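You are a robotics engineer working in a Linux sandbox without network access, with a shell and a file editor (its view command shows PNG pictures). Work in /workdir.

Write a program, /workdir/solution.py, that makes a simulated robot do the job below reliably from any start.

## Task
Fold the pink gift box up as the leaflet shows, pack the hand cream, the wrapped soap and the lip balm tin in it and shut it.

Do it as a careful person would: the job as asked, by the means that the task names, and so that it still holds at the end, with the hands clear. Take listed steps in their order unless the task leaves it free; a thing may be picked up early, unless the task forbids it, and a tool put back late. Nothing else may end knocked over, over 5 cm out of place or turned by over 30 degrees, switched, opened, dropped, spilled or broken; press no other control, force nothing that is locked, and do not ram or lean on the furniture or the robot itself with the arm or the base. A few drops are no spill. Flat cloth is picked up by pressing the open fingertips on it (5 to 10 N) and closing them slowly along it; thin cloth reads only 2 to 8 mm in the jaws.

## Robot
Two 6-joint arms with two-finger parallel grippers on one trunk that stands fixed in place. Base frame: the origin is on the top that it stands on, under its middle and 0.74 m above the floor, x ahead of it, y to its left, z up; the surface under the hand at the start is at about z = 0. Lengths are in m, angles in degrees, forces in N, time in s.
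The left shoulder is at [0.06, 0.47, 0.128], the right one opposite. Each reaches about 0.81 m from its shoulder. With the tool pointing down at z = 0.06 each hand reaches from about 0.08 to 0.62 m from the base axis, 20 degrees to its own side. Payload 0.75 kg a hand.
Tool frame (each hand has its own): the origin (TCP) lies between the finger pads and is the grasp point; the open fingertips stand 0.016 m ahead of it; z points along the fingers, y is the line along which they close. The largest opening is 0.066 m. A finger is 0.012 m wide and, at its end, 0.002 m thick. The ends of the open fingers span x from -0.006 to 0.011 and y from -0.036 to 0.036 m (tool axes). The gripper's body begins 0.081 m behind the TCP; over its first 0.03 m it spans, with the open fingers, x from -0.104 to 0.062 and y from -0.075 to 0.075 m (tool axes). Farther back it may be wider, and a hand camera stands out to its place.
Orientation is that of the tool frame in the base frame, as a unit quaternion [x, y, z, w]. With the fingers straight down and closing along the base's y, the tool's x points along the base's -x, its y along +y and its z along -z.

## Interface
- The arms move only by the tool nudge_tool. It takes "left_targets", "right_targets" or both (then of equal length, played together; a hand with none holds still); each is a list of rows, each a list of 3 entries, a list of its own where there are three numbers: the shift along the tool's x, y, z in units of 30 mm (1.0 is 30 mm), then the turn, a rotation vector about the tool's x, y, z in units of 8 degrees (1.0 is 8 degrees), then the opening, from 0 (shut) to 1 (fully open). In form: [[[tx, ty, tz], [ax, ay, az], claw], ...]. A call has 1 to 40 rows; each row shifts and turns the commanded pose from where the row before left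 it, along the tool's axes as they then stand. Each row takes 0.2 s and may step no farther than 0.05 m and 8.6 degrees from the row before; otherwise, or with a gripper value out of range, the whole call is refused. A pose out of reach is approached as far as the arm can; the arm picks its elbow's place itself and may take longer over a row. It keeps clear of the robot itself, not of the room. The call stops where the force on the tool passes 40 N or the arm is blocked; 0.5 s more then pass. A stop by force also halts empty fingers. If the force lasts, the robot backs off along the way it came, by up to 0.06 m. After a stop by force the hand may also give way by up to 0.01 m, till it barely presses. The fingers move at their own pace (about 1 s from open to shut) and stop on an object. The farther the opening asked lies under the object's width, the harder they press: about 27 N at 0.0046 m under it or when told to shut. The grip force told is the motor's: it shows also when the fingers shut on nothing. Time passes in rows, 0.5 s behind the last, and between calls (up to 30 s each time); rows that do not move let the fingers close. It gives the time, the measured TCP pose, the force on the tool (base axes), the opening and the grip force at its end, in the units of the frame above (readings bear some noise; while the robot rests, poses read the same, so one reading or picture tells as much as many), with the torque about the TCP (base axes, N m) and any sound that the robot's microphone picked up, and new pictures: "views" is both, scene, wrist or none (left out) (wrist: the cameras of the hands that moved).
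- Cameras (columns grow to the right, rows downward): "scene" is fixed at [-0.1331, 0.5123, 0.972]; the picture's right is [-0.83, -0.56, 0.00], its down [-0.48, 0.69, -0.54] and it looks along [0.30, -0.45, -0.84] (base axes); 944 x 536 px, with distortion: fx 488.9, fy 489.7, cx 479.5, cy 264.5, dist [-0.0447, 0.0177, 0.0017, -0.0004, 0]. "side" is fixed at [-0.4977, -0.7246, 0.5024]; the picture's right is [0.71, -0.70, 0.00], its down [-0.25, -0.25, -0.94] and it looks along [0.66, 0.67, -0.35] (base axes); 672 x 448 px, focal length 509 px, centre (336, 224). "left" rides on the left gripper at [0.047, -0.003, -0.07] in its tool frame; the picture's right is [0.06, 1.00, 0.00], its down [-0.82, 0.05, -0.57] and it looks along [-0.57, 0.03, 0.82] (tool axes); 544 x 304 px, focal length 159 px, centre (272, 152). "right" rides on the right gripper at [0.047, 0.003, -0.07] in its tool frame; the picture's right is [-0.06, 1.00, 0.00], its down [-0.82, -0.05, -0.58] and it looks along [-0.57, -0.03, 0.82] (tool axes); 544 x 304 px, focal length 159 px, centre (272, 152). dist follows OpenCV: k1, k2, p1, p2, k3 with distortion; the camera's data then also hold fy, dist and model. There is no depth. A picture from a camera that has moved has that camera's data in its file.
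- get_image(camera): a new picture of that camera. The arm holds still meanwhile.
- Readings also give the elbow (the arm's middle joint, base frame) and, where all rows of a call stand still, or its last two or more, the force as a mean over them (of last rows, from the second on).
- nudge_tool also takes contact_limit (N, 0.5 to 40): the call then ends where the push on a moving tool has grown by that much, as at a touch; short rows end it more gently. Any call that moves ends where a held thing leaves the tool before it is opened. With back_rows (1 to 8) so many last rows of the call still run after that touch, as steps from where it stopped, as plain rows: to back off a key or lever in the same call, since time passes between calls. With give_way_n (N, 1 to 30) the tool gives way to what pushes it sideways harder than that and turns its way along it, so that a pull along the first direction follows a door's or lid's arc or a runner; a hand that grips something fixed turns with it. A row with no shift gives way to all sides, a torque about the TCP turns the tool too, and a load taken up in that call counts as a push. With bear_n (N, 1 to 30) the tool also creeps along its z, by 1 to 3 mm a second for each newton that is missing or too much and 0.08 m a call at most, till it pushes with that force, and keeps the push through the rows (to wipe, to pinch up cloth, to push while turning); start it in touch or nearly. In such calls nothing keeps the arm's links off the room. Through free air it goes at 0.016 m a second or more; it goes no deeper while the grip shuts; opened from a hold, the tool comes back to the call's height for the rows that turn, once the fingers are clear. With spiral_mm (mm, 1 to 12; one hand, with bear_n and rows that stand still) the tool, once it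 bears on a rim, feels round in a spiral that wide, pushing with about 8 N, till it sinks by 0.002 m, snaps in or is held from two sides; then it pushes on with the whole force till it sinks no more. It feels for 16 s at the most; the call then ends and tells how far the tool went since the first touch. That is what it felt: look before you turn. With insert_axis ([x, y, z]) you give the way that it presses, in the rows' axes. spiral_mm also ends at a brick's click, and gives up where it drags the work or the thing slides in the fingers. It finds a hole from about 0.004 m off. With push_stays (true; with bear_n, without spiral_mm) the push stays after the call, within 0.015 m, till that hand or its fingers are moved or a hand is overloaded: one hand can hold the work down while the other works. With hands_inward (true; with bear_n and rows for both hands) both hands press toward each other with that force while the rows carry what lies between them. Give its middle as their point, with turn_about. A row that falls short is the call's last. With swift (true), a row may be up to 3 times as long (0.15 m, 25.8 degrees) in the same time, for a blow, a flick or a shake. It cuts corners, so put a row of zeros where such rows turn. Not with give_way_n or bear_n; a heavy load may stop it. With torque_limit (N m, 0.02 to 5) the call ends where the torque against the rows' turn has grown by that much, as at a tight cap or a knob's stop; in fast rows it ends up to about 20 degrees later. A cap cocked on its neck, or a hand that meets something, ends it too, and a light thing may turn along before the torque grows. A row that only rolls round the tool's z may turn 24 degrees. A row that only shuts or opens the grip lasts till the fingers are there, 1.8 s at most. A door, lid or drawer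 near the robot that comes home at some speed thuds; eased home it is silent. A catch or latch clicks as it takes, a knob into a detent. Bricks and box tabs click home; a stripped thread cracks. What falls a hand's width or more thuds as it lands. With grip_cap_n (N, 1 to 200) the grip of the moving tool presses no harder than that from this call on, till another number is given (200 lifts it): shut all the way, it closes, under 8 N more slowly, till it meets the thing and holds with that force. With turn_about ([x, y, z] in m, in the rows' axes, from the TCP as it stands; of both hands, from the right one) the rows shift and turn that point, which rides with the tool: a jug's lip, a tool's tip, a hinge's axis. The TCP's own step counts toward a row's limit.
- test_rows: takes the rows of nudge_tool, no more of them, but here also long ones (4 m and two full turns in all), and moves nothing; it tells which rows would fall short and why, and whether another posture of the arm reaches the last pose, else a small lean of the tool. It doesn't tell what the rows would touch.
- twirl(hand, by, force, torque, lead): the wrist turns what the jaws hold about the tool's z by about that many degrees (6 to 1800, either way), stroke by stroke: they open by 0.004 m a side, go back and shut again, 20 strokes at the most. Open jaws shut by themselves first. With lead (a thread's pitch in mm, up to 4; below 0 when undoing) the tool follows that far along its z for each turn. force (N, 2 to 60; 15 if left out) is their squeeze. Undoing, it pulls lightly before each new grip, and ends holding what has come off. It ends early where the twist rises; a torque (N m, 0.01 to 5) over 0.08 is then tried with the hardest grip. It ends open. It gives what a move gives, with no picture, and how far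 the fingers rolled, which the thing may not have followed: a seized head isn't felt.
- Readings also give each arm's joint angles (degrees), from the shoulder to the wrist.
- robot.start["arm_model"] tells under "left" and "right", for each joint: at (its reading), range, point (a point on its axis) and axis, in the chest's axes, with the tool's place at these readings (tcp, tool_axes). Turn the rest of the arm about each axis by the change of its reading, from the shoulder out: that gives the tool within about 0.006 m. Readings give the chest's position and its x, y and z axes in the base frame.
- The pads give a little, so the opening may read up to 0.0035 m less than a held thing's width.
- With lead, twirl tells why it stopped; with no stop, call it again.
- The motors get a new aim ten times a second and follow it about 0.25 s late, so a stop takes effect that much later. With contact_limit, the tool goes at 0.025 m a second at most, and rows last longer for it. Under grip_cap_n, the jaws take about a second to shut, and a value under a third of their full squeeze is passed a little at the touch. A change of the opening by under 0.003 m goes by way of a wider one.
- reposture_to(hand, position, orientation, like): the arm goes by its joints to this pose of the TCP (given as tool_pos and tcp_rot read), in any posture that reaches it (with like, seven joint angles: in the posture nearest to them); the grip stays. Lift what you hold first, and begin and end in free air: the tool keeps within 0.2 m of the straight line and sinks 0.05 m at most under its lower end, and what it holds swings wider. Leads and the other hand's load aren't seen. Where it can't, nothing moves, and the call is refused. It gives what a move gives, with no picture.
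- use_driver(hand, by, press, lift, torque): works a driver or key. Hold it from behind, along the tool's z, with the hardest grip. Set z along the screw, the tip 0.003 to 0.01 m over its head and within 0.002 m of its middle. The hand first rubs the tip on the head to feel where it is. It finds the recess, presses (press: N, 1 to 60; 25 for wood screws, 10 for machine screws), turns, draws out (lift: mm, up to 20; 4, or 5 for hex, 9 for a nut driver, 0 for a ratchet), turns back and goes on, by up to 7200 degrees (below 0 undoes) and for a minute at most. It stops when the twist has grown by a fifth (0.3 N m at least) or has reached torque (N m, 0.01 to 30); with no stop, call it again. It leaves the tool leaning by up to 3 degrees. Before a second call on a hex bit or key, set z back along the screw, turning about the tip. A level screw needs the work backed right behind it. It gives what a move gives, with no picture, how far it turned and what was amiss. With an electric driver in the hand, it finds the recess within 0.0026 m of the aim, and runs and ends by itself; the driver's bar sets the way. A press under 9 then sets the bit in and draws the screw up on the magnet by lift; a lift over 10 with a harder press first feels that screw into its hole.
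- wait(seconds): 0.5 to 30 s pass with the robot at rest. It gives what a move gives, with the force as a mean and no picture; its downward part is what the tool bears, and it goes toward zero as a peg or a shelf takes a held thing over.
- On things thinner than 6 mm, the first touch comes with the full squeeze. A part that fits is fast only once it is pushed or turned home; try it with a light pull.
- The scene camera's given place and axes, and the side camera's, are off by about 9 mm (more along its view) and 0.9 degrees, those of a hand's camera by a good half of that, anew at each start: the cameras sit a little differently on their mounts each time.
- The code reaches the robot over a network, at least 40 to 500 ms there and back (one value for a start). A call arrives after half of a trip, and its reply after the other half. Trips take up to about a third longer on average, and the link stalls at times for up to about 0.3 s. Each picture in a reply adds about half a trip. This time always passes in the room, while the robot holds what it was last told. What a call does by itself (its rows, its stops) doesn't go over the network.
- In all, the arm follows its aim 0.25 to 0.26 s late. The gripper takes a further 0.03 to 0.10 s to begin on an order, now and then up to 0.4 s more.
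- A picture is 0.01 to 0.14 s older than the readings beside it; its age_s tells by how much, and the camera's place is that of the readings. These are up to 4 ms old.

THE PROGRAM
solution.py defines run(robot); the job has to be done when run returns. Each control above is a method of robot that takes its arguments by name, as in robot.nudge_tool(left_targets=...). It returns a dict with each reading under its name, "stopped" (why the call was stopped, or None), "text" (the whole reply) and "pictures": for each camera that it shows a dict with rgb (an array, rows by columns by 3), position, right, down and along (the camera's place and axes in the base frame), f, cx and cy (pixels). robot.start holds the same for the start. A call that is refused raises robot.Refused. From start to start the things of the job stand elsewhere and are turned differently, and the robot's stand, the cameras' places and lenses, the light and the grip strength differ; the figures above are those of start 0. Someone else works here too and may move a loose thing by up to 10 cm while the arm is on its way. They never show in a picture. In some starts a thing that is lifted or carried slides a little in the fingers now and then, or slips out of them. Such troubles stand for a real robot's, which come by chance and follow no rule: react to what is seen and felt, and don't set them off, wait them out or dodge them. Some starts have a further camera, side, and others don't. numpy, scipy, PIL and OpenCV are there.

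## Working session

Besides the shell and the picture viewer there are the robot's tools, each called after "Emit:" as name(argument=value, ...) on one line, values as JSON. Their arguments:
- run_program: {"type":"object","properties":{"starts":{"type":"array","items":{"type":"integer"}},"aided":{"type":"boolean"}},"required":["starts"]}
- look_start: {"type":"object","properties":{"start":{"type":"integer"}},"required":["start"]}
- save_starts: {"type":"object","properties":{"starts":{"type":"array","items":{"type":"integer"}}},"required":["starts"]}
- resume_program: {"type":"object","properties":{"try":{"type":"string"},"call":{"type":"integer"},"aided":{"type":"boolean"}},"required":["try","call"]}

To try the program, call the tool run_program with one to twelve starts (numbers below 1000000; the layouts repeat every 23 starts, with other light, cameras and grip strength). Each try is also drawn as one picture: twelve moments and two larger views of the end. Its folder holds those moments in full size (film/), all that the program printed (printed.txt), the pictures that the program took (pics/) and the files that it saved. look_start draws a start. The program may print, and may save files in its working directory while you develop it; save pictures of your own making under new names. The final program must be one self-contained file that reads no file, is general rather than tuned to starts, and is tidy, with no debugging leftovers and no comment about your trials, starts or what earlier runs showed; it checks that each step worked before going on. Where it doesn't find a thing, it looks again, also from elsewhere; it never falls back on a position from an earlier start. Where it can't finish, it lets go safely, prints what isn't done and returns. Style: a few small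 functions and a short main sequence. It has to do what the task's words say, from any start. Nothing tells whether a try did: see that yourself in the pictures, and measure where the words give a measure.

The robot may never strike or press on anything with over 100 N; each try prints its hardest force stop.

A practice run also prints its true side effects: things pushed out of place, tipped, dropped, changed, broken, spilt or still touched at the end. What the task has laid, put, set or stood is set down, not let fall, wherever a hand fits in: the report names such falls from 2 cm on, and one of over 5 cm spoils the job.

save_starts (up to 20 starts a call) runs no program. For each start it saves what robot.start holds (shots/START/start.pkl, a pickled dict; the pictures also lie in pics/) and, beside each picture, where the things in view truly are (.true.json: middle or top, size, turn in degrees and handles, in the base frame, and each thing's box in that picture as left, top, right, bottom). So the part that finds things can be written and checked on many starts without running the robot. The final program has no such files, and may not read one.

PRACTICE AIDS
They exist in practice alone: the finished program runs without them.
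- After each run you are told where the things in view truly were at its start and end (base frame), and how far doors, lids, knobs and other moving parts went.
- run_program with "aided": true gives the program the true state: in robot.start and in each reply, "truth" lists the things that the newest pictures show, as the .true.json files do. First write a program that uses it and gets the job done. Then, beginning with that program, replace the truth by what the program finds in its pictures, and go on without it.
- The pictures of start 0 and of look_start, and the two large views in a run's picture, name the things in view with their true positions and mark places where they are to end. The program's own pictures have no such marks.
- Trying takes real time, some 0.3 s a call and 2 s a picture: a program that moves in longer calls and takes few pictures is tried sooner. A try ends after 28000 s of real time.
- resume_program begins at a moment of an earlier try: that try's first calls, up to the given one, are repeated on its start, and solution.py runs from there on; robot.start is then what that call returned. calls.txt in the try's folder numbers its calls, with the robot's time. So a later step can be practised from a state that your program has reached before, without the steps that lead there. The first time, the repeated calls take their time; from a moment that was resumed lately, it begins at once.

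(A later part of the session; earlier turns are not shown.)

```bash
cd /workdir && cat src/a_arm.py
```

```text
"""Folds the pink gift box as its leaflet shows, packs the three gifts and shuts it.

Lengths are in mm, angles in degrees and forces in N.
"""
import copy
import functools
import re

import cv2
import numpy as np
from scipy.ndimage import map_coordinates
from scipy.optimize import least_squares
from scipy.spatial.transform import Rotation

X, Y, Z = np.eye(3)


class Failed(Exception):
    """A step did not work."""


def vec(*values):
    return np.array(values, float)


def unit(v):
    return np.asarray(v, float) / np.linalg.norm(v)


def sin(angle):
    return np.sin(np.radians(angle))


def cos(angle):
    return np.cos(np.radians(angle))


def rot(axis, angle):
    """The matrix of a turn about a unit axis."""
    k = np.array([[0, -axis[2], axis[1]], [axis[2], 0, -axis[0]], [-axis[1], axis[0], 0]])
    return np.eye(3) + sin(angle) * k + (1 - cos(angle)) * k @ k


def frame(axes, origin):
    m = np.eye(4)
    m[:3, :3], m[:3, 3] = axes, origin
    return m


def small_move(six, pivot=0 * X):
    """The frame of a shift and a rotation vector."""
    turn = cv2.Rodrigues(np.radians(six[3:]))[0]
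    return frame(turn, six[:3] + pivot - turn @ pivot)


def moved(m, points):
    return points @ m[:3, :3].T + m[:3, 3]


# ---------------------------------------------------------------- the arms

SHOULDER = {"left": vec(60, 470, 128), "right": vec(60, -470, 128)}
JOINT_AXES = (Z, Y, Y, X, Y, X)
LINKS = (0 * X, vec(59.55, 0, 300), 200 * X, 100 * X, 104.7 * X, 95 * X)
FLANGE = np.column_stack([-Z, Y, X])
JOINT_RANGE = vec((-172, -60, -86, -172, 8, -172), (172, 68, 86, 172, 124, 172))
OFFSET_SPREAD = vec(1, 0.7, 0.7, 2, 2, 2)
STIFFNESS = vec(2400, 7400, 4400, 1900, 1900, 600)  # N mm a degree
FINGERTIPS = vec(3, 0, 16)  # midway between them, in the tool's axes
WIDEST = 66


def chain(side, q):
    """TCP, tool axes, and a point on each joint's axis with that axis."""
    p, axes, points, hinges = SHOULDER[side], np.eye(3), [], []
    for axis, link, angle in zip(JOINT_AXES, LINKS, q):
        points.append(p)
        hinges.append(axes @ axis)
        axes = axes @ rot(axis, angle)
        p = p + axes @ link
    return p, axes @ FLANGE, np.array(points), np.array(hinges)


def joints_for(side, p, axes):
    """The joint angles, elbow up, that give this TCP and these tool axes."""
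    w = p - 199.7 * axes[:, 2] - SHOULDER[side]
    out, span, upper = np.hypot(w[0], w[1]), np.linalg.norm(w), np.linalg.norm(LINKS[1])
    rise = np.arctan2(w[2], out) + np.arccos(min(1, (upper**2 + span**2 - 300**2) / (2 * upper * span)))
    fore = np.degrees(np.arctan2(w[2] - upper * np.sin(rise), out - upper * np.cos(rise)))
    waist = np.degrees(np.arctan2(w[1], w[0]))
    shoulder = np.degrees(np.arctan2(300, 59.55) - rise)
    m = (rot(Z, waist) @ rot(Y, -fore)).T @ axes @ FLANGE.T
    wrist = np.degrees([np.arctan2(m[1, 0], -m[2, 0]), np.arccos(m[0, 0]), np.arctan2(m[0, 1], m[0, 2])])
    return vec(waist, shoulder, -fore - shoulder, *wrist)


def friction_band(side, q):
    """By how much the command has to lead each joint to move it backward and forward."""
    p, _, points, hinges = chain(side, q)
    moment = 0.8 * points[2] + 1.5 * points[4] + 0.5 * p - 2.8 * points[0]
    load = abs(np.cross(hinges[1], moment)[2]) * 0.00981
    return (vec(-0.17, -0.5 - 0.198 * load, -0.73, -0.2, -0.22, -0.2),
            vec(0.15, 0.5 - 0.072 * load, 0.07, 0.15, 0.22, 0.2))


class Pose:
    """A hand's aim: the point between its fingertips, its axes, its opening and the force it exerts."""

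    def __init__(self, tips, axes, gap, force=(0, 0, 0)):
        self.tips, self.axes, self.gap, self.force = vec(*tips), axes, gap, vec(*force)

    def toward(self, other, part):
        turn = Rotation.from_matrix(self.axes.T @ other.axes).as_rotvec()
        return Pose(self.tips + part * (other.tips - self.tips),
                    self.axes @ Rotation.from_rotvec(part * turn).as_matrix(),
                    self.gap + part * (other.gap - self.gap),
                    self.force + part * (other.force - self.force))

    def steps_to(self, other, pace):
        turn = np.degrees(Rotation.from_matrix(self.axes.T @ other.axes).magnitude())
        return int(np.ceil(max(np.linalg.norm(other.tips - self.tips) / pace, turn / min(7, pace),
                               abs(other.gap - self.gap) / 12, np.linalg.norm(other.force - self.force) / 4, 1)))

    def shifted(self, by):
        return Pose(self.tips + by, self.axes, self.gap)

    def half_turned(self):
        return Pose(self.tips, self.axes * vec(-1, -1, 1), self.gap, self.force)


class Arm:
    """Turns aims into rows for nudge_tool, allowing for the joints' offsets, friction and softness."""

    def __init__(self, side, reply):
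        self.side, self.offsets, self.room_behind = side, np.zeros(6), 300
        self.read(reply)
        self.restart(min(self.width, WIDEST))

    def read(self, reply):
        self.tcp = 1000 * vec(*reply[self.side + "_tool_pos"])
        self.axes = Rotation.from_quat(reply[self.side + "_tcp_rot"]).as_matrix()
        self.q = joints_for(self.side, self.tcp, self.axes)
        self.width = 1000 * reply[self.side + "_grip_width"]
        self.force = vec(*reply[self.side + "_wrist_force"])

    def tool(self, q):
        """The tool's true frame at these readings of the joints."""
        return frame(*chain(self.side, q + self.offsets)[1::-1])

    def actual(self):
        return Pose(moved(self.tool(self.q), FINGERTIPS), self.tool(self.q)[:3, :3], self.width)

    def recalibrate(self, offsets):
        self.offsets = offsets
        self.aim = Pose(moved(self.tool(self.wanted), FINGERTIPS), self.tool(self.wanted)[:3, :3], self.aim.gap)

    def restart(self, gap):
        """Take the measured pose for the commanded one, as the robot does after a stop."""
        self.sent, self.wanted, self.lead = (self.tcp, self.axes), self.q, np.zeros(6)
        self.aim = self.actual()
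        self.aim.gap = gap

    def settle(self):
        """Take the height at which a pressing hand has come to rest for its aim, and tell the difference."""
        rise = self.actual().tips[2] - self.aim.tips[2]
        self.aim = Pose(self.aim.tips + rise * Z, self.aim.axes, self.aim.gap, self.aim.force)
        self.wanted = self.joints(self.aim)
        return rise

    def joints(self, pose):
        return joints_for(self.side, pose.tips - pose.axes @ FINGERTIPS, pose.axes) - self.offsets

    def reaches(self, pose):
        """Whether the joints allow the pose, with the elbow clear of what stands behind the arm."""
        q = self.joints(pose)
        elbow_back = 300 * sin(-q[1]) * abs(sin(q[0]))
        return bool(np.all(q > JOINT_RANGE[0]) and np.all(q < JOINT_RANGE[1]) and elbow_back < self.room_behind)

    def command(self, pose):
        """The TCP and axes to command next so that the hand comes to this pose."""
        q = self.joints(pose)
        back, forth = friction_band(self.side, q)
        _, _, points, hinges = chain(self.side, q)
        q += np.cross(hinges, pose.tips - points) @ pose.force / STIFFNESS
        self.lead = np.clip(self.lead + (q - self.wanted) * (forth - back) / 0.25, back, forth)
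        self.wanted, self.aim = q, pose
        return chain(self.side, q + self.lead)[:2]

    def rows_needed(self, command):
        turn = np.degrees(Rotation.from_matrix(self.sent[1].T @ command[1]).magnitude())
        return int(max(np.linalg.norm(command[0] - self.sent[0]) // 48, turn // 8.4)) + 1

    def rows(self, command, count):
        (p, axes), self.sent = self.sent, command
        turn = Rotation.from_matrix(axes.T @ command[1]).as_rotvec() / count
        claw = float(np.clip(self.aim.gap / WIDEST, 0, 1))
        return [[((axes @ Rotation.from_rotvec(i * turn).as_matrix()).T @ (command[0] - p) / count / 30).tolist(),
                 (np.degrees(turn) / 8).tolist(), claw] for i in range(count)]


class Arms:
    """Both arms, moved singly or together."""

    def __init__(self, robot):
        self.robot, self.clicks = robot, 0
        self.left, self.right = Arm("left", robot.start), Arm("right", robot.start)

    def call(self, control, **arguments):
        """Use a control of the robot, and count the clicks that it has heard."""
        reply = getattr(self.robot, control)(**arguments)
        self.clicks += reply["text"].count("click")
        return reply

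    def anchor(self, arm):
        """Give an arm in free air a commanded pose that is known, as rows only add to it."""
        arm.read(self.call("reposture_to", hand=arm.side, position=(arm.sent[0] / 1000).tolist(),
                           orientation=Rotation.from_matrix(arm.sent[1]).as_quat().tolist()))

    def move(self, ways, pace=10):
        """Lead each arm of ways through its list of poses, by at most pace mm a row."""
        for arm, way in ways.items():
            for pose in way:
                if not arm.reaches(pose):
                    raise Failed(f"the {arm.side} hand can't reach {pose.tips.round()} with joints {arm.joints(pose).round()}")
        steps, starts = [], [arm.aim for arm in ways]
        for goals in zip(*ways.values()):
            count = max(start.steps_to(goal, pace) for start, goal in zip(starts, goals))
            steps += [{arm: start.toward(goal, (i + 1) / count) for arm, start, goal in zip(ways, starts, goals)}
                      for i in range(count)]
            starts = goals
        while steps:
            steps = steps[self.play(steps):]

    def play(self, steps):
        """Send as many of the steps as one call takes, and tell how many were done."""
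        rows, step_of_row = {arm: [] for arm in steps[0]}, []
        for done, step in enumerate(steps, 1):
            commands = {arm: arm.command(pose) for arm, pose in step.items()}
            count = max(arm.rows_needed(command) for arm, command in commands.items())
            for arm, command in commands.items():
                rows[arm] += arm.rows(command, count)
            step_of_row += [done] * count
            if len(step_of_row) > 35:
                break
        reply = self.call("nudge_tool", **{arm.side + "_targets": some for arm, some in rows.items()})
        cut = reply["stopped"] or ("out of reach" in reply["text"] and "a pose was out of reach")
        for arm in (self.left, self.right):
            arm.read(reply)
            if cut:
                arm.restart(arm.aim.gap)
        if cut and "left the tool" in cut:
            row = re.search(r"row (\d+)", cut)
            return step_of_row[int(row[1]) - 1] if row else done
        if cut:
            raise Failed(cut)
        return done
```

```bash
cd /workdir && cat src/b_see.py
```

```text
# ---------------------------------------------------------------- seeing

def ramp(value, low, high):
    return np.clip((value - low) / (high - low), 0, 1)


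def sample(image, pixels):
    return map_coordinates(image, [pixels[..., 1], pixels[..., 0]], order=1, output=float)


def camera_pose(picture):
    return frame(np.column_stack([picture[k] for k in ("right", "down", "along")]), 1000 * vec(*picture["position"]))


class View:
    """A picture sorted by colours, with its camera's pose and how far that pose may be off."""

    def __init__(self, picture):
        self.given = self.pose = camera_pose(picture)
        self.slack, self.pivot = vec(12, 12, 20, 1.2, 1.2, 1.2), 0 * X
        self.focal = vec(picture["f"], picture.get("fy", picture["f"]))
        self.middle, self.lens = vec(picture["cx"], picture["cy"]) - 0.5, picture.get("dist", np.zeros(5))
        rgb = cv2.GaussianBlur(np.float32(picture["rgb"]), (0, 0), 0.7) + 4
        red, blue = np.log(rgb[..., 0] / rgb[..., 1]), np.log(rgb[..., 2] / rgb[..., 1])
        self.light, self.free = rgb.max(2), np.ones(rgb.shape[:2], np.float32)
        lit = self.light / np.percentile(self.light, 85)
        wood = (lit > 0.5) & (red + blue < 0.1) & (red - blue > 0.25)
        if wood.sum() > 3000:
            red -= np.clip(np.median(red[wood]) - 0.19, -0.1, 0.1)
            blue -= np.clip(np.median(blue[wood]) + 0.29, -0.1, 0.1)
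        self.colours = {"pink": ramp(red + blue, 0, 0.3) * ramp(red - blue, 0.04, 0.12) * ramp(lit, 0.25, 0.35),
                        "green": ramp(-red, 0.05, 0.25) * (lit > 0.1),
                        "purple": ramp(blue, 0.04, 0.24) * ramp(blue - red, -0.04, 0.04) * (lit > 0.15),
                        "gold": ramp(-blue, 0.36, 0.52) * (red > -0.08) * (lit > 0.12),
                        "grey": np.float32(abs(red - blue) < 0.22)}
        self.unhidden = np.float32((lit > 0.55) | ((lit > 0.25) & (red - blue > 0.35)))

    def place(self, pose, pivot, shift, turn):
        """Set the pose, which may be off by this shift and by this turn about the pivot."""
        self.pose, self.pivot, self.slack = pose, moved(np.linalg.inv(pose), pivot), np.repeat(vec(shift, turn), 3)

    def project(self, points, shift=np.zeros(6)):
        """The pixels of points, and how many pixels a mm spans there."""
        p = moved(np.linalg.inv(self.pose @ small_move(shift, self.pivot)), points)
        depth = np.maximum(p[..., 2], 5)
        x, y = np.clip(p[..., 0] / depth, -20, 20), np.clip(p[..., 1] / depth, -20, 20)
        k1, k2, p1, p2, k3 = self.lens
        r2 = np.minimum(x * x + y * y, 3)
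        swell = 1 + r2 * (k1 + r2 * (k2 + r2 * k3)) + 2 * (p1 * y + p2 * x)
        return np.stack([x * swell + p2 * r2, y * swell + p1 * r2], -1) * self.focal + self.middle, self.focal[0] / depth

    def unproject(self, pixel, height):
        """The point at this height that a pixel shows, roughly."""
        ray = self.pose[:3, :3] @ vec(*(pixel - self.middle) / self.focal, 1)
        return self.pose[:3, 3] + ray * (height - self.pose[2, 3]) / min(ray[2], -0.01)


class Shape:
    """A thing of one colour. Its state begins with x, y and its turn; faces() gives its outlines."""

    @property
    def pose(self):
        return frame(rot(Z, self.state[2]), (*self.state[:2], 0))

    def draw(self, view, state, scale=1.0):
        mask = np.zeros((np.array(view.light.shape) * scale).round().astype(int), np.uint8)
        for face in self.faces(state):
            cv2.fillPoly(mask, [np.int32(8 * ((view.project(face)[0] + 0.5) * scale - 0.5))], 1, shift=3)
        return mask

    def evidence(self, view):
        """For each pixel 1 where it has the thing's colour, -1 where it hasn't and 0 where an arm may hide it."""
        colour = view.colours[self.colour]
        return colour - (1 - colour) * view.unhidden

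    def score(self, views, state):
        return sum(float(self.evidence(view)[self.draw(view, state) > 0].sum()) for view in views)

    def search(self, view, turns, reach):
        """States at which the thing's silhouette fits best, one for each turn, within reach of where it was."""
        middle, per_mm = view.project(vec(*self.state[:2], self.height / 2))
        scale = min(1.0, 1 / (per_mm * self.grain))
        evidence = cv2.resize(self.evidence(view), None, fx=scale, fy=scale, interpolation=cv2.INTER_AREA)
        pad, found = int(reach * per_mm * scale) + 1, []
        evidence = np.pad(np.float32(evidence), pad + 1)
        for turn in turns:
            state = self.state.copy()
            state[2] += turn
            mask = self.draw(view, state, scale)
            x, y, w, h = cv2.boundingRect(mask)
            if w:
                fits = cv2.matchTemplate(evidence[y + 1:y + h + 2 * pad + 1, x + 1:x + w + 2 * pad + 1],
                                         np.float32(mask[y:y + h, x:x + w]), cv2.TM_CCORR)
                shift = (vec(*cv2.minMaxLoc(fits)[3]) - pad) / scale
                state[:2] += (view.unproject(middle + shift, self.height / 2) - view.unproject(middle, self.height / 2))[:2]
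            found.append(state)
        return sorted(found, key=lambda state: -self.score([view], state))

    def edges(self, view, state, radius):
        """Which points of the silhouette have an edge of the colour near them, where, and its direction."""
        outlines = [view.project(face) for face in self.faces(state, view.pose[:3, 3])]
        normals = []
        for pixels, _ in outlines:
            along = np.roll(pixels, -1, 0) - np.roll(pixels, 1, 0)
            out = along[:, ::-1] * vec(1, -1) / (np.linalg.norm(along, axis=1, keepdims=True) + 1e-9)
            normals.append(out * np.sign(np.sum(pixels[:, 0] * along[:, 1])))
        pixels, per_mm, normals = *map(np.concatenate, zip(*outlines)), np.concatenate(normals)
        beyond = normals * (2 + 3 * per_mm[:, None])
        shown = np.all((pixels > 0) & (pixels < view.light.shape[::-1]), 1)
        index = np.flatnonzero(shown & (sample(self.draw(view, state), pixels + beyond) == 0))
        steps, colour, out = np.linspace(-radius, radius, 61), view.colours[self.colour], normals[index, None]
        lines = pixels[index, None] + out * steps[:, None]
        fall = sample(colour, lines - out) - sample(colour, lines + out)
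        fall *= (sample(self.evidence(view), lines + beyond[index, None]) < -0.5) * (1 - 0.3 * (steps / radius)**2)
        good = fall.max(1) > 0.3
        return index[good], lines[good, fall.argmax(1)[good]], normals[index[good]], per_mm[index[good]]

    def fit(self, views, slack, radii=(20, 14, 9, 6, 4, 3, 3)):
        """Adjust the state and the views' poses till the silhouette lies on the edges, sought within radii (mm).

        Tells how many points of it then do so.
        """
        size, given = len(self.state), [view.pose for view in views]
        spread = np.concatenate([slack, *(view.slack for view in views)])
        change, first, agree = np.zeros(len(spread)), self.state, 0
        for radius in radii:
            misses, slopes = [], []
            for i, view in enumerate(views):
                per_mm = view.focal[0] / np.linalg.norm(view.pose[:3, 3] - vec(*self.state[:2], 0))
                index, pixels, normals, per_mm = self.edges(view, self.state, 1 + radius * per_mm)

                def miss(step):
                    points = np.concatenate(self.faces(self.state + step[:size], view.pose[:3, 3], self.state))[index]
                    seen = view.project(points, step[size + 6 * i:][:6])[0]
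                    return np.sum((seen - pixels) * normals, 1) / np.hypot(0.3, 0.5 * per_mm)

                misses.append(miss(0 * change))
                slopes.append(np.zeros((len(index), len(spread))))
                for k in [*np.flatnonzero(slack), *range(size + 6 * i, size + 6 * i + 6)]:
                    slopes[-1][:, k] = (miss(0.01 * np.eye(len(spread))[k]) - misses[-1]) * spread[k] / 0.01
            misses, slopes, step = np.concatenate(misses), np.concatenate(slopes), 0 * change
            for width in (2 * radius, radius, radius / 2, radius / 2):
                weighted = slopes.T / (1 + ((misses + slopes @ step) / width)**2)**2 / 4
                step = -np.linalg.solve(weighted @ slopes + np.eye(len(step)), weighted @ misses + change)
            change = change + step
            self.state, agree = first + (change * spread)[:size], int(np.sum(abs(misses + slopes @ step) < 2))
            for view, pose, shift in zip(views, given, (change * spread)[size:].reshape(-1, 6)):
                view.pose = pose @ small_move(shift, view.pivot)
        return agree


def outline(*corners):
    """Points at most 4 mm apart round a polygon."""
    corners = np.c_[np.array(corners, float), np.zeros(len(corners))]
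    return np.concatenate([np.linspace(a, b, int(np.linalg.norm(b - a) / 4) + 1, endpoint=False)
                           for a, b in zip(corners, np.roll(corners, -1, 0))])


def mirrored(*half):
    return outline(*half, *((-x, y) for x, y in half[::-1]))


def blank():
    """The flat box, its y toward the lid. Each panel: parent, a point on its crease, the way from there, outline."""
    panels = {
        "floor": (None, 0 * Y, Y, mirrored((81.5, -88.2), (81.5, 85))),
        "front wall": ("floor", -88.2 * Y, -Y, mirrored((83, -139.1), (83, -88.2))),
        "wall top": ("front wall", -139.1 * Y, -Y, mirrored((81, -146), (81, -139.1))),
        "inner wall": ("wall top", -146 * Y, -Y,
                       mirrored((29, -196.5), (30, -200), (61, -200), (62, -196.5), (76.5, -196.5), (80, -146))),
        "back wall": ("floor", 85 * Y, Y, mirrored((82, 85), (82, 135.9))),
        "lid": ("back wall", 135.9 * Y, Y, mirrored((77, 135.9), (77, 299))),
        "flap": ("lid", 299 * Y, Y, mirrored((72, 299), (60.5, 342)))}
    for name, sign in (("left", -1), ("right", 1)):
        for panel, (parent, crease, out, corners) in {
            "side": ("floor", 81.5 * X, X, [(81.5, -85), (132.7, -85), (132.7, 82), (81.5, 82)]),
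            "front ear": (name + " side", -84.8 * Y, -Y,
                          [(85, -85), (85, -145.5), (121, -145.5), (131.3, -126), (131.3, -85)]),
            "back ear": (name + " side", 81.6 * Y, Y, [(85, 82), (85, 139.5), (121, 139.5), (131.3, 120.5), (131.3, 82)]),
            "wing": ("lid", 77 * X, X, [(77, 142), (88, 146), (98, 154), (110, 171), (120, 188.5), (120, 276), (77, 293)]),
        }.items():
            flip = vec(sign, 1, 1)
            panels[f"{name} {panel}"] = (parent, flip * crease, flip * out, flip * outline(*corners))
    return panels


PANELS = blank()
BOARD = 9  # the height of the grey board that the gifts lie on


class Box(Shape):
    """The gift box. Its state goes on with the angle of each panel's crease."""

    colour, height, grain = "pink", 3, 5

    def __init__(self, x, y):
        self.state, self.unsure = np.r_[x, y, np.zeros(1 + len(PANELS))], []

    @staticmethod
    def slot(panel):
        return 3 + list(PANELS).index(panel)

    def __getitem__(self, panel):
        return self.state[self.slot(panel)]

    def __setitem__(self, panel, angle):
        self.state[self.slot(panel)] = angle

    def expect(self, angles):
        """Note the angles to which some panels are about to be folded, for the next look to check."""
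        for panel, angle in angles.items():
            self[panel] = angle
            self.unsure.append(panel)

    @staticmethod
    @functools.lru_cache(maxsize=64)
    def frames(*state):
        frames = {None: frame(rot(Z, state[2]), (*state[:2], 1.5))}
        for (name, (parent, crease, out, _)), angle in zip(PANELS.items(), state[3:]):
            turn = rot((out[1], -out[0], 0), angle)
            frames[name] = frames[parent] @ frame(turn, crease - turn @ crease)
        return frames

    def faces(self, state, eye=None, like=None):
        """Both faces of each panel or, given an eye, the one turned to it in the state like this."""
        frames, faces = self.frames(*state), []
        for name, (*_, points) in PANELS.items():
            if eye is None:
                faces += [moved(frames[name], points + rise * Z) for rise in (-1.5, 1.5)]
            else:
                m = self.frames(*(state if like is None else like))[name]
                faces.append(moved(frames[name], points + 1.5 * np.sign(m[:3, 2] @ (eye - m[:3, 3])) * Z))
        return faces

    def scan(self, views, state):
        """The state with each unsure crease at the angle that fits best, or as it was if the views tell nothing."""
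        for slot in map(self.slot, self.unsure):
            trials = np.tile(state, (26, 1))
            trials[1:, slot] = range(0, 125, 5)
            state = max(trials, key=lambda trial: self.score(views, trial) - 1.5 * abs(trial[slot] - self.state[slot]))
        return state

    def track(self, views):
        """Whether the views, the first of them from the scene camera, show the box. Its state follows them."""
        stayed = self.scan(views, self.state)
        elsewhere = self.search(views[0], range(-40, 41, 4), 130)[0]
        self.state = max(self.scan(views, stayed), self.scan(views, elsewhere), key=lambda state: self.score(views, state))
        slack = [6 if panel in self.unsure or "ear" in panel and self[panel] else 2 * bool(self[panel]) for panel in PANELS]
        if self.fit(views, vec(20, 20, 8, *slack), (14, 9, 6, 4, 3, 3)) < 30:
            return False
        self.unsure = []
        return True


def filled(colour):
    """A map of a colour with each larger patch made convex, which takes in its label."""
    patches = cv2.morphologyEx(np.uint8(colour > 0.5), cv2.MORPH_CLOSE, np.ones((5, 5)))
    solid = 0 * patches
    for border in cv2.findContours(patches, cv2.RETR_EXTERNAL, cv2.CHAIN_APPROX_NONE)[0]:
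        if len(border) > 40:
            cv2.fillConvexPoly(solid, cv2.convexHull(border), 1)
    return np.maximum(colour * cv2.dilate(solid, np.ones((5, 5))), cv2.erode(solid, np.ones((3, 3))))


class Gift(Shape):
    """A gift that lies flat, its x along its length. Its state goes on with the height of its underside."""

    height, grain = 19.5, 2

    def __init__(self, colour, length, width):
        self.colour, self.width, self.round, self.state = colour, width, length == width, np.zeros(4)
        self.rim = mirrored((length / 2, -width / 2), (length / 2, width / 2))
        if self.round:
            self.rim = outline(*(width / 2 * vec(cos(angle), sin(angle)) for angle in range(0, 360, 8)))

    def faces(self, state, eye=None, like=None):
        return [self.rim @ rot(Z, -state[2]) + state[[0, 1, 3]] + rise * Z for rise in np.linspace(0, self.height, 6)]

    def evidence(self, view):
        return 2 * view.colours[self.colour] - view.free

    def find(self, view):
        """Whether the view shows the gift. Its state then tells where it is."""
        view.colours[self.colour] = filled(view.colours[self.colour]) * view.free
        _, _, stats, middles = cv2.connectedComponentsWithStats(np.uint8(view.colours[self.colour] > 0.5))
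        for patch in 1 + np.argsort(-stats[1:, cv2.CC_STAT_AREA])[:3]:
            self.state = vec(*view.unproject(middles[patch], self.height)[:2], 90, 5)
            if np.linalg.norm(self.state[:2] - view.pose[:2, 3]) > 350:
                continue
            self.state = self.search(view, [0] if self.round else range(-90, 90, 10), 30)[0]
            around = view.project(moved(self.pose, self.rim + [8 * unit(point) + BOARD * Z for point in self.rim]))[0]
            on_board = sample(view.colours["grey"], around).sum() > 0.45 * sample(view.free, around).sum()
            self.state[3] = BOARD if on_board else 1.5
            agree = self.fit([view], vec(20, 20, 0 if self.round else 10, 0), (8, 5, 3, 3))
            if agree > 25 and self.score([view], self.state) > 0.4 * np.sum(self.draw(view, self.state) * view.free):
                return True
        return False


def fingertip_corners(fingers):
    """The pixels of the two corners of each open fingertip, from a fourfold enlarged mask."""
    corners, middle = [], fingers.shape[1] // 2
    for sign, half in ((-1, fingers[:, middle - 1::-1]), (1, fingers[:, middle:])):
        _, labels, stats, _ = cv2.connectedComponentsWithStats(half[200:760, :560].copy())
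        if len(stats) < 2:
            raise Failed("a hand's camera doesn't show its fingers")
        v, u = np.nonzero(labels == 1 + stats[1:, cv2.CC_STAT_AREA].argmax())
        upper = np.argmin(u + v)
        lower = np.argmin(np.where(v < v[upper] + 110, u - 0.1 * v, np.inf))
        corners += [vec(middle + sign * u[k], 200 + v[k]) / 4 - 0.5 for k in (upper, lower)]
    return np.array(corners)


class HandCamera:
    """A hand's camera, with its given and its true place on the hand."""

    def __init__(self, arm, picture):
        self.arm, self.free = arm, 1
        self.given = self.mount = np.linalg.inv(frame(arm.axes, arm.tcp)) @ camera_pose(picture)

    def joints(self, view):
        tool = view.given @ np.linalg.inv(self.given)
        return joints_for(self.arm.side, tool[:3, 3], tool[:3, :3])

    def find_mount(self, views):
        """The true place follows from where the open fingertips appear."""
        light = np.percentile([view.light for view in views], 70, 0)
        limit = 0.52 * np.median(light[60:160, 250:295])
        fingers = np.uint8(cv2.resize(light, None, fx=4, fy=4, interpolation=cv2.INTER_CUBIC) < limit)
        seen = fingertip_corners(cv2.morphologyEx(fingers, cv2.MORPH_OPEN, np.ones((9, 9))))
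        corners = moved(views[0].pose @ np.linalg.inv(self.given),
                        FINGERTIPS + [(x, y * self.arm.width / 2, 0) for y in (-1, 1) for x in (5, -5)])
        fit = least_squares(lambda six: np.r_[2 * (views[0].project(corners, six)[0] - seen).ravel(),
                                              six / vec(8, 8, 8, 1, 1, 1)], np.zeros(6), loss="soft_l1")
        if fit.cost > 25:
            raise Failed(f"the {self.arm.side} fingertips can't be made out")
        self.mount, self.free = self.given @ small_move(fit.x), cv2.erode(np.float32(light > limit), np.ones((3, 3)))

    def place(self, view, shift=1.2, turn=0.35):
        tool = self.arm.tool(self.joints(view))
        view.place(tool @ self.mount, moved(tool, FINGERTIPS), shift, turn)
        for image in (view.free, view.unhidden, *view.colours.values()):
            image *= self.free
        return view


def calibrate(box, shots, radii):
    """Adjust the joints' offsets, the cameras' tilts and the flat box's place till the views of shots agree."""
    sightings = []
    for i, (camera, views) in enumerate(shots.items()):
        good = [(i, camera.arm, camera.joints(view), np.linalg.inv(box.pose) @ view.pose @ np.linalg.inv(camera.mount))
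                for view in views if box.fit([camera.place(view, 15, 3)], 0 * box.state, radii) > 80]
        if len(good) < 4:
            raise Failed(f"the {camera.arm.side} hand's camera doesn't see the box")
        sightings += good

    def misses(x):
        offsets, tilts = x[3:15].reshape(2, 6), x[15:].reshape(2, 3)
        box.state[:3], rows = x[:3], [offsets.ravel() / np.tile(OFFSET_SPREAD, 2), tilts.ravel() / 0.5]
        for i, arm, q, tool in sightings:
            model = frame(*chain(arm.side, q + offsets[i])[1::-1]) @ small_move(np.r_[0 * X, tilts[i]], FINGERTIPS)
            off = np.linalg.inv(model) @ box.pose @ tool
            rows += [(moved(off, FINGERTIPS) - FINGERTIPS) / 1.3, np.degrees(cv2.Rodrigues(off[:3, :3])[0][:, 0]) / 0.35]
        return np.concatenate(rows)

    x = least_squares(misses, np.r_[box.state[:3], np.zeros(18)], loss="soft_l1", f_scale=2).x
    box.state[:3] = x[:3]
    for camera, offsets, tilt in zip(shots, x[3:15].reshape(2, 6), x[15:].reshape(2, 3)):
        camera.arm.recalibrate(offsets)
        camera.mount = small_move(np.r_[0 * X, tilt], FINGERTIPS) @ camera.mount
```

```bash
cd /workdir && cat mk.sh sm.sh st.sh dev/h2.py dev/x.py dev/L.py dev/g2.py dev/ed.py mont.py; ls runs | tail -12; ls runs/065_start13
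```

```text
#!/bin/sh
cd /workdir; mkdir -p dev/state; cp -n runs/*/state/*.pk2 dev/state/ 2>/dev/null
if [ "$1" = final ]; then cat src/a_arm.py src/b_see.py src/c_job.py > solution.py; else cat src/a_arm.py src/b_see.py src/c_job.py dev/h2.py dev/x.py > solution.py; fi; python -m py_compile solution.py
#!/bin/sh
# summary of the last N runs
cd /workdir; for d in $(ls -d runs/* | tail -${1:-1}); do echo "== $d"; grep -v '^  \.' $d/log.txt | grep -v "${2:-zzzz}" | tr -s ' ' | cut -c1-200; done
#!/bin/sh
# st.sh RUN "mark after which" N [filter]
awk -v m="$2" 'f{print} /^MARK/&&index($0,m){f=1;print}' /workdir/runs/$1/log.txt | grep -v "look:\|hover:\|joints allow" | grep -v "${4:-zzzz}" | sed 's/[a-z_]*:[0-9]*>//;s/>braced[^ ]*//;s/(the readings.*//' | tr -s ' ' | head -$3 | cut -c1-${W:-190}

# ---- dev harness
import pickle,os,time as _time,traceback
np.set_printoptions(precision=1,suppress=True,linewidth=200)
def log(*a):
    with open('log.txt','a') as f: _print(*a,file=f)
_print=print
def print(*a): log('!!',*a); _print(*a)
TRUTH={}
def things(r):
    T={t['name'].replace('pink gift box','').replace('lid wing','wing').replace('lid flap','flap').strip() or 'box':t for t in r.get('truth',[])}; TRUTH.update(T); return T
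ab=lambda k:''.join(w[0] for w in k.split()).upper()
def angles(r):
    T=things(r)
    o=' '.join(ab(k)+'=%.0f'%t['now'] for k,t in sorted(T.items()) if 'now' in t and abs(t['now']-SHOWN.get(k,0))>1.4)
    SHOWN.update({k:t['now'] for k,t in T.items() if 'now' in t and abs(t['now']-SHOWN.get(k,0))>1.4})
    for k in ('box','hand cream','wrapped soap','lip balm tin','gift goods board','gift box leaflet'):
        if k in T:
            v=np.array([round(v*1000) for v in T[k]['centre']]+[round(T[k]['yaw']),round(T[k]['tilt'])])
            if abs((v-SHOWN.get(k,v if k!='box' else 0)+180)%360-180).max()>1.5: o+=' %s%s'%(k.split()[-1],v.tolist()); SHOWN[k]=v
            SHOWN.setdefault(k,v)
    return o
SHOWN={}
class Spy:
    def __init__(s,robot): s.r=robot; s.start=robot.start; s.Refused=robot.Refused; s.n=0; s.last=robot.start; s.b=None; angles(s.last)
    def __reduce__(s): return (int,(s.n,))
    def __getattr__(s,k):
        def f(**kw):
            r=getattr(s.r,k)(**kw); s.n+=1; s.last={**s.last,**r}; o=''
            where='>'.join('%s:%d'%(f.name,f.lineno) for f in traceback.extract_stack()[:-1] if f.filename==__file__ and f.name not in ('run','attempt','play','move','go','together','view','picture','spy_look','call','wait'))
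            if k=='nudge_tool':
                for a in (s.b.front,s.b.back):
                    if a.side+'_targets' in kw:
                        a.read(r); I=np.linalg.inv(s.b.box.pose); w=moved(I,a.aim.tips)
                        o+=' %s%s e%s w%.1f f%s'%('FB'[a is s.b.back],w.round().astype(int),moved(I,a.actual().tips)-w,a.width,(I[:3,:3]@a.force).round().astype(int))
            log('  .',s.n,where,kw.get('camera',''),o,angles(r))
            if k=='get_image': os.makedirs('tr',exist_ok=True); pickle.dump({x:y for x,y in r.items() if x!='pictures'},open('tr/%d.pkl'%s.n,'wb'))
            for l in r['text'].split('\n'):
                if l and not l.startswith(('time','left_','right_','chest','stops so','hardest')) and k!='get_image' and 'picture' not in l and 'joints allow' not in l: log('   >',s.n,l[:200])
            return r
        return f
_look=Bench.look
def spy_look(s,*a,**k):
    U=list(s.box.unsure)
    try: return _look(s,*a,**k)
    finally:
        if 'box' in TRUTH:
            t=TRUTH['box']; e=s.box.state[:3]-[t['centre'][0]*1000,t['centre'][1]*1000,t['yaw']]; e[2]=(e[2]+180)%360-180
            log('  look',s.robot.n,len(a),'err',e,' '.join('%s %.0f/%.0f'%(ab(p),s.box[p],TRUTH[p]['now']) for p in PANELS if p in TRUTH and (p in U or abs(s.box[p]-TRUTH[p]['now'])>(12 if 'ear' in p or p in('wall top','inner wall') else 3))))
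Bench.look=spy_look
_find=Gift.find
def spy_find(s,v):
    ok=_find(s,v); t=TRUTH.get({'green':'hand cream','purple':'wrapped soap','gold':'lip balm tin'}[s.colour])
    log('  find',s.colour,ok,*([s.state.round(),'err',s.state[:2]-1000*vec(*t['centre'][:2])] if ok and t else [])); return ok
Gift.find=spy_find
def _flat(o):
    if isinstance(o,Pose): return ('Pose',o.tips,o.axes,o.gap,o.force)
    return o
def save(b,i):
    os.makedirs('state',exist_ok=True); t=b.robot.last['time']; log('MARK',STEPS[i][0],'call',b.robot.n,'t',t,'real %.0f'%(_time.time()-T0))
    pickle.dump(dict(i=i,n=b.robot.n,T=TRUTH,box=b.box.state,scene=b.scene_pose,arms=[{k:_flat(v) for k,v in vars(a).items()} for a in (b.front,b.back)],cams=[((b.cameras[a].given,b.cameras[a].mount),np.packbits(b.cameras[a].free>0,axis=1)) for a in (b.front,b.back)],
        locked=b.locked,reply={k:v for k,v in b.robot.last.items() if k!='pictures'}),open('state/%.1f_%.4f.pk2'%(t,b.robot.last['left_tool_pos'][0]),'wb'))
def load(b,r):
    d='/workdir/dev/state/'; f=min((f for f in os.listdir(d) if f.endswith('pk2')),key=lambda f:abs(float(f.split('_')[0])-r['time'])+1000*abs(float(f[:-4].split('_')[1])-r['left_tool_pos'][0]))
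    st=pickle.load(open(d+f,'rb')); b.box.state,b.scene_pose,b.robot.n=st['box'],st['scene'],st['n']; b.orient()
    for k,v in st['T'].items(): TRUTH.setdefault(k,v)
    b.locked=st.get('locked',False)
    for a,v,(m,fr) in zip((b.front,b.back),st['arms'],st['cams']):
        vars(a).update(v); a.aim=Pose(*v['aim'][1:]); c=b.cameras[a]; (c.given,c.mount),c.free=m,np.float32(np.unpackbits(fr,axis=1))
    return st['i']+1
def run(robot):
    global T0; T0=_time.time()
    spy=Spy(robot); b=spy.b=Bench(spy); first=0
    if robot.start['time']: first=load(b,robot.start)
    else:
        for a in (b.front,b.back): b.arms.anchor(a)
    for i in range(first,min(len(STEPS),LAST)):
        if not attempt(b,*STEPS[i]): log('GAVE UP',STEPS[i][0]); break
        if i==0: log('offsets',b.front.offsets,b.back.offsets,'box',b.box.state[:3])
        save(b,i)
    EXTRA(b)
LAST=99
def EXTRA(b): pass

import pickle,json,glob,sys,time,os
exec(open('/workdir/src/a_arm.py').read()); exec(compile(open('/workdir/src/b_see.py').read(),'/workdir/src/b_see.py','exec'))
np.set_printoptions(precision=1,suppress=True,linewidth=200)
def truth(f):
    t=json.load(open(f)); return {x['name'].replace('pink gift box','').strip() or 'box':x for x in t['things']}
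def overlay(rgb,view,shapes,sc=1):
    a=cv2.resize(rgb[...,::-1],None,fx=sc,fy=sc,interpolation=cv2.INTER_CUBIC).copy()
    for s in shapes:
        for f in s.faces(s.state,view.pose[:3,3]): cv2.polylines(a,[np.int32(8*((view.project(f)[0]+.5)*sc-.5))],True,(255,255,0),1,cv2.LINE_AA,3)
    return a
def grid(ims,cols,f='/workdir/t.png'):
    h=max(a.shape[0] for a in ims); w=max(a.shape[1] for a in ims)
    ims=[cv2.copyMakeBorder(a,0,h-a.shape[0],0,w-a.shape[1],0) for a in ims]
    while len(ims)%cols: ims.append(ims[0]*0)
    cv2.imwrite(f,np.vstack([np.hstack(ims[i:i+cols]) for i in range(0,len(ims),cols)]))
def loadpic(f):
    p=json.load(open(f[:-4]+'.json')); p['rgb']=cv2.imread(f)[...,::-1]; return p
from dev.L import *
ims=[]
for run,side in (('063_start8','left'),('063_start18','right'),('063_start11','right')):
    st=pickle.load(open(sorted(glob.glob(f'runs/{run}/state/*.pk2'))[0],'rb')); s=run.split('start')[1]
    T={}
    for f in glob.glob(f'shots/{s}/pics/*.true.json'): T.update(truth(f))
    T={**st['T'],**T}
    arm=Arm(side,st['reply']); arm.offsets=st['arms'][0]['offsets']; c=HandCamera.__new__(HandCamera); c.arm=arm; (c.given,c.mount),fr=st['cams'][0]; c.free=np.float32(np.unpackbits(fr,axis=1))
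    fs=sorted(glob.glob(f'runs/{run}/pics/*{side}.png'))[-3:]; ps=[loadpic(f) for f in fs]
    for i,p in enumerate(ps):
        G={'hand cream':Gift('green',90,30),'wrapped soap':Gift('purple',70,44),'lip balm tin':Gift('gold',53,53)}; o=''; t0=time.time()
        for k,g in G.items():
            v=c.place(View(p)); ok=g.find(v); ok=f"{ok} {g.score([v],g.state)/np.sum(g.draw(v,g.state)*v.free):.2f}"
            if k in T: e=g.state-[T[k]['centre'][0]*1000,T[k]['centre'][1]*1000,T[k]['yaw'],9]; e[2]=(e[2]+90)%180-90; o+=f' {ok} {e}'
        print(run,i,o,'%.1fs'%(time.time()-t0)); 
        for g in G.values(): g.faces=(lambda f:lambda *a:f(*a)[::5])(g.faces)
        ims.append(overlay(p['rgb'],v,G.values(),2)[:360,150:900])
grid(ims,3)
class Ed:
    def __init__(s,f): s.f=f; s.t=open(f).read()
    def __enter__(s): return s
    def __exit__(s,*a):
        if not a[0]: open(s.f,'w').write(s.t)
    def sub(s,a,b):
        assert a in s.t,a
        s.t=s.t.replace(a,b)
    def span(s,a,b,new):
        i=s.t.index(a); j=s.t.index(b,i+1) if b else len(s.t); s.t=s.t[:i]+new+s.t[j:]
import sys,cv2,numpy as np,glob,os
# usage: mont.py cols scale files...
cols=int(sys.argv[1]); sc=float(sys.argv[2]); fs=sys.argv[3:]
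crop=os.environ.get('CROP')
ims=[]
for f in fs:
    a=cv2.imread(f)
    if crop:
        x0,y0,x1,y1=map(int,crop.split(',')); a=a[y0:y1,x0:x1]
    a=cv2.resize(a,None,fx=sc,fy=sc,interpolation=cv2.INTER_CUBIC if sc>1 else cv2.INTER_AREA)
    g=float(os.environ.get('GAMMA',0.75)); a=(255*(a/255.)**g).astype(np.uint8)
    cv2.putText(a,os.path.basename(f)[:-4],(3,14),0,0.5,(0,255,255),1); ims.append(a)
h=max(a.shape[0] for a in ims); w=max(a.shape[1] for a in ims)
ims=[cv2.copyMakeBorder(a,0,h-a.shape[0],0,w-a.shape[1],0) for a in ims]
while len(ims)%cols: ims.append(ims[0]*0)
cv2.imwrite('/workdir/t.png',np.vstack([np.hstack(ims[i:i+cols]) for i in range(0,len(ims),cols)]))
064_start3
064_start5
064_start7
064_start9
065_start0
065_start11
065_start13
065_start18
065_start20
065_start4
065_start5
065_start8
calls.txt
film
film.png
log.txt
pics
printed.txt
solution.py
state
tr
```

```bash
cd /workdir && ls runs/065_start13/pics | grep png | tail -40 | tr '\n' ' '; echo; grep -n "find\|MARK\|!!" runs/065_start13/log.txt | tail -40 | cut -c1-150; grep -n "find\|MARK\|!!" runs/065_start5/log.txt | tail -50 | cut -c1-150; ls runs/065_start5/pics | grep png | tail -40 | tr '\n' ' '
```

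```text
275_left.png 277_left.png 286_scene.png 287_left.png 288_right.png 289_left.png 298_scene.png 299_left.png 300_right.png 301_left.png 303_left.png 305_left.png 307_left.png 309_left.png 311_left.png 313_left.png 315_left.png 325_scene.png 326_left.png 327_right.png 328_left.png 330_left.png 332_left.png 334_left.png 336_left.png 338_left.png 340_left.png 342_left.png 352_scene.png 353_left.png 354_right.png 355_left.png 357_left.png 359_left.png 361_left.png 363_left.png 365_left.png 367_left.png 369_left.png 371_left.png 
130:MARK turn in the back ears call 113 t 283.2 real 382
149:MARK turn in the front ears call 129 t 347.4 real 485
173:MARK lock the front wall call 149 t 407.3 real 590
202:MARK fold the near wing call 174 t 482.6 real 689
223:MARK fold the far wing call 192 t 534.8 real 767
250:MARK fold the flap call 215 t 610.4 real 874
266:MARK fold up the back wall call 228 t 653.6 real 930
277:  find green False
280:  find green True [218. 286.  92.   9.] err [ 1.1 -0.3]
283:  find green True [220. 286.  93.   9.] err [ 2.9 -0.1]
297:  find green False
298:!! Trying to pack the hand cream: it is not in its place
312:  find green False
315:  find green True [184. -55.   1.   9.] err [  3.4 -18.2]
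318:  find green False
321:  find green True [183. -41.  -0.   2.] err [ 2.1 -4.4]
324:  find green False
327:  find green False
330:  find green False
333:  find green False
334:!! Trying to pack the hand cream: it is not in view
348:  find green False
351:  find green True [185. -55.   2.   9.] err [  3.9 -17.8]
354:  find green False
357:  find green True [183. -42.   0.   2.] err [ 2.  -4.5]
360:  find green False
363:  find green False
366:  find green False
369:  find green False
370:!! Trying to pack the hand cream: it is not in view
384:  find green False
387:  find green True [184. -55.   0.   9.] err [  3.2 -17.7]
390:  find green True [208. -35.   0.   2.] err [26.6  1.7]
393:  find green False
396:  find green True [183. -42.   0.   2.] err [ 1.9 -4.6]
399:  find green False
402:  find green False
405:  find green False
408:  find green False
409:!! Trying to pack the hand cream: it is not in view
3:  . 3 take_bearings:832>find_blank:818 scene  
22:  . 22 take_bearings:843>find_blank:818 scene  
24:MARK find the box call 22 t 27.7 real 51
58:MARK fold up the far side call 51 t 101.5 real 143
87:MARK fold up the near side call 76 t 169.4 real 225
106:MARK turn in the back ears call 92 t 231.0 real 311
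125:MARK turn in the front ears call 108 t 293.1 real 394
148:MARK lock the front wall call 127 t 349.0 real 487
177:MARK fold the near wing call 152 t 424.1 real 589
198:MARK fold the far wing call 170 t 475.6 real 657
225:MARK fold the flap call 193 t 549.9 real 760
241:MARK fold up the back wall call 206 t 592.0 real 821
252:  find green False
255:  find green True [230. 257.  80.   9.] err [-3.1  0.4]
258:  find green True [231. 258.  82.   9.] err [-2.3  1.4]
272:  find green True [181. -45.  -1.   2.] err [-1.1 -4.9]
273:MARK pack the hand cream call 231 t 649.4 real 886
275:  find purple False
278:  find purple True [159. 268.  81.   9.] err [-2.2  0.2]
281:  find purple True [159. 269.  81.   9.] err [-2.5  1. ]
295:  find purple True [214.  20. 179.   2.] err [-0.  -3.3]
296:MARK pack the soap call 248 t 681.1 real 916
298:  find gold False
301:  find gold True [ 84. 282.  90.   9.] err [-2.   2.2]
304:  find gold True [ 84. 280.  90.   9.] err [-2.4  0.2]
318:  find gold False
319:!! Trying to pack the lip balm: it is not in its place
333:  find gold False
336:  find gold False
339:  find gold True [141.  20.  90.   2.] err [-1.8  0.2]
342:  find gold True [141.  21.  90.   2.] err [-2.4  0.6]
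345:!! Trying to pack the lip balm: it is not in the hand
359:  find gold False
362:  find gold False
365:  find gold True [146.  21.  90.   2.] err [-1.6  1.1]
368:  find gold True [147.  21.  90.   2.] err [-1.2  0.7]
371:!! Trying to pack the lip balm: it is not in the hand
385:  find gold False
388:  find gold False
391:  find gold True [152.  18.  90.   2.] err [-1.8  1.5]
394:  find gold True [153.  18.  90.   2.] err [-0.8  1.2]
397:!! Trying to pack the lip balm: it is not in the hand
253_left.png 263_scene.png 264_left.png 265_right.png 266_left.png 267_left.png 269_left.png 271_left.png 280_scene.png 281_left.png 282_right.png 283_left.png 284_left.png 286_left.png 288_left.png 297_scene.png 298_left.png 299_right.png 300_left.png 309_scene.png 310_left.png 311_right.png 312_left.png 314_left.png 316_left.png 318_left.png 329_scene.png 330_left.png 331_right.png 332_left.png 334_left.png 336_left.png 338_left.png 349_scene.png 350_left.png 351_right.png 352_left.png 354_left.png 356_left.png 358_left.png 
```

```bash
cd /workdir && sed -n '274,298p' runs/065_start13/log.txt | cut -c1-170; sed -n '305,319p' runs/065_start5/log.txt | cut -c1-170; cat runs/065_start13/calls.txt | sed -n '250,256p' | cut -c1-150; GAMMA=1 CROP=100,0,450,260 python mont.py 3 1.7 runs/065_start13/pics/289_left.png runs/065_start13/pics/303_left.png runs/065_start13/pics/307_left.png runs/065_start5/pics/266_left.png runs/065_start5/pics/300_left.png runs/065_start5/pics/318_left.png
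```

```text
  . 236 pack:1116>bring:794>survey:753>look:740 right  
  look 236 2 err [ 1.2 -0.4  0. ] IW 114/99 RW 126/99
  . 237 pack:1117>is_packed:1114 left  
  find green False
  . 238 pack:1119>approach:1095>hover:712   F[  20 -245  120] e[ 0.5 -2.9 -0.8] w64.1 f[-1  3  0] BW=36
  . 239 pack:1119>approach:1097 left  
  find green True [218. 286.  92.   9.] err [ 1.1 -0.3]
  . 240 pack:1119>approach:1100   F[ -38 -291   70] e[ 1.4 -2.8 -0.5] w64.1 f[-2  3  0] 
  . 241 pack:1119>approach:1097 left  
  find green True [220. 286.  93.   9.] err [ 2.9 -0.1]
  . 242 pack:1119>approach:1100   F[ -40 -291   70] e[ 0.7 -3.9 -0.4] w64.1 f[ 1 -2  0] 
  . 243 pack:1122   F[ -40 -291   13] e[ 2.3 -2.3  0.1] w28.3 f[ 2  0 12]  soap[150, 283, 19, -88, 0] tin[74, 280, 19, -88, 0] board[148, 283, 5, -88, 0]
  . 244 pack:1128   F[ -40 -291   39] e[ 0.8 -2.9 -1.8] w28.3 f[ 0 -1 -3]  cream[217, 286, 43, -87, 0]
  . 245 pack:1128   F[ 0 36 69] e[-0.5 -3.3 -2. ] w28.3 f[ 1 -4  0]  cream[183, -38, 73, 1, 0]
  . 246 pack:1128   F[ 0 36  6] e[ 0.8 -3.7  1.1] w28.3 f[-1  1 12]  cream[182, -38, 13, 0, 0]
  . 247 pack:1129   F[ 0 36 75] e[ 1.1 -2.1  0.1] w40.7 f[ 0  0 -2] 
  . 248 pack:1130>survey:751>hover:712   B[  0 300 110] e[-1.4 -1.3  5.2] w66.0 f[-1 -1  0] 
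  . 249 pack:1130>survey:752>hover:712   F[  0 -90 170] e[ 1.2 -3.8 -0.1] w64.7 f[-1  3  1] 
  . 250 pack:1130>survey:753>look:740 scene  
  . 251 pack:1130>survey:753>look:740 left  
  . 252 pack:1130>survey:753>look:740 right  
  look 252 2 err [ 0.8 -1.4 -0.1] IW 114/99 RW 126/99
  . 253 pack:1131>is_packed:1114 left  
  find green False
!! Trying to pack the hand cream: it is not in its place
  . 254 pack:1119>approach:1100   F[  95 -285   70] e[-0.1 -1.3  0.3] w63.5 f[ 0 -3  0] 
  . 255 pack:1122   F[  95 -285   13] e[ 1.7 -1.4  0.5] w51.0 f[ 1  1 10]  board[162, 268, 5, -99, 0]
  . 256 pack:1128   F[  95 -285   39] e[ 0.4 -1.  -0.5] w51.0 f[ 0 -1 -4]  tin[86, 279, 43, -99, 0]
  . 257 pack:1128   F[ 40 -20  69] e[-0.8 -2.5  1.6] w51.0 f[ 1 -4 -1]  tin[144, 17, 74, -9, 0]
  . 258 pack:1128   F[ 40 -20   6] e[ 1.1 -3.   3.3] w51.0 f[-2 -2 12]  tin[142, 19, 12, -9, 0]
  . 259 pack:1129   F[ 40 -20  75] e[ 1.5 -2.3  0.5] w62.8 f[ 1  0 -2]  box[181, -3, 2, -180, 0] cream[183, -40, 13, 1, 0] soap[214, 24, 13, 0, 0]
  . 260 pack:1130>survey:751>hover:712   B[ -2 301 110] e[-2.7 -1.6  4.8] w66.0 f[1 0 0] 
  . 261 pack:1130>survey:752>hover:712   F[ -2 -89 170] e[-0.2 -2.5  1.2] w65.9 f[-1  3  1] 
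  . 262 pack:1130>survey:753>look:740 scene  
  . 263 pack:1130>survey:753>look:740 left  
  . 264 pack:1130>survey:753>look:740 right  
  look 264 2 err [-2.7  0.1  0.2] IW 114/99 RW 106/99
  . 265 pack:1131>is_packed:1114 left  
  find gold False
!! Trying to pack the lip balm: it is not in its place
250 711.8 s get_image
251 712.2 s get_image
252 712.5 s get_image
253 713.3 s get_image
254 714.9 s nudge_tool
255 715.8 s nudge_tool
256 716.8 s reposture_to
```

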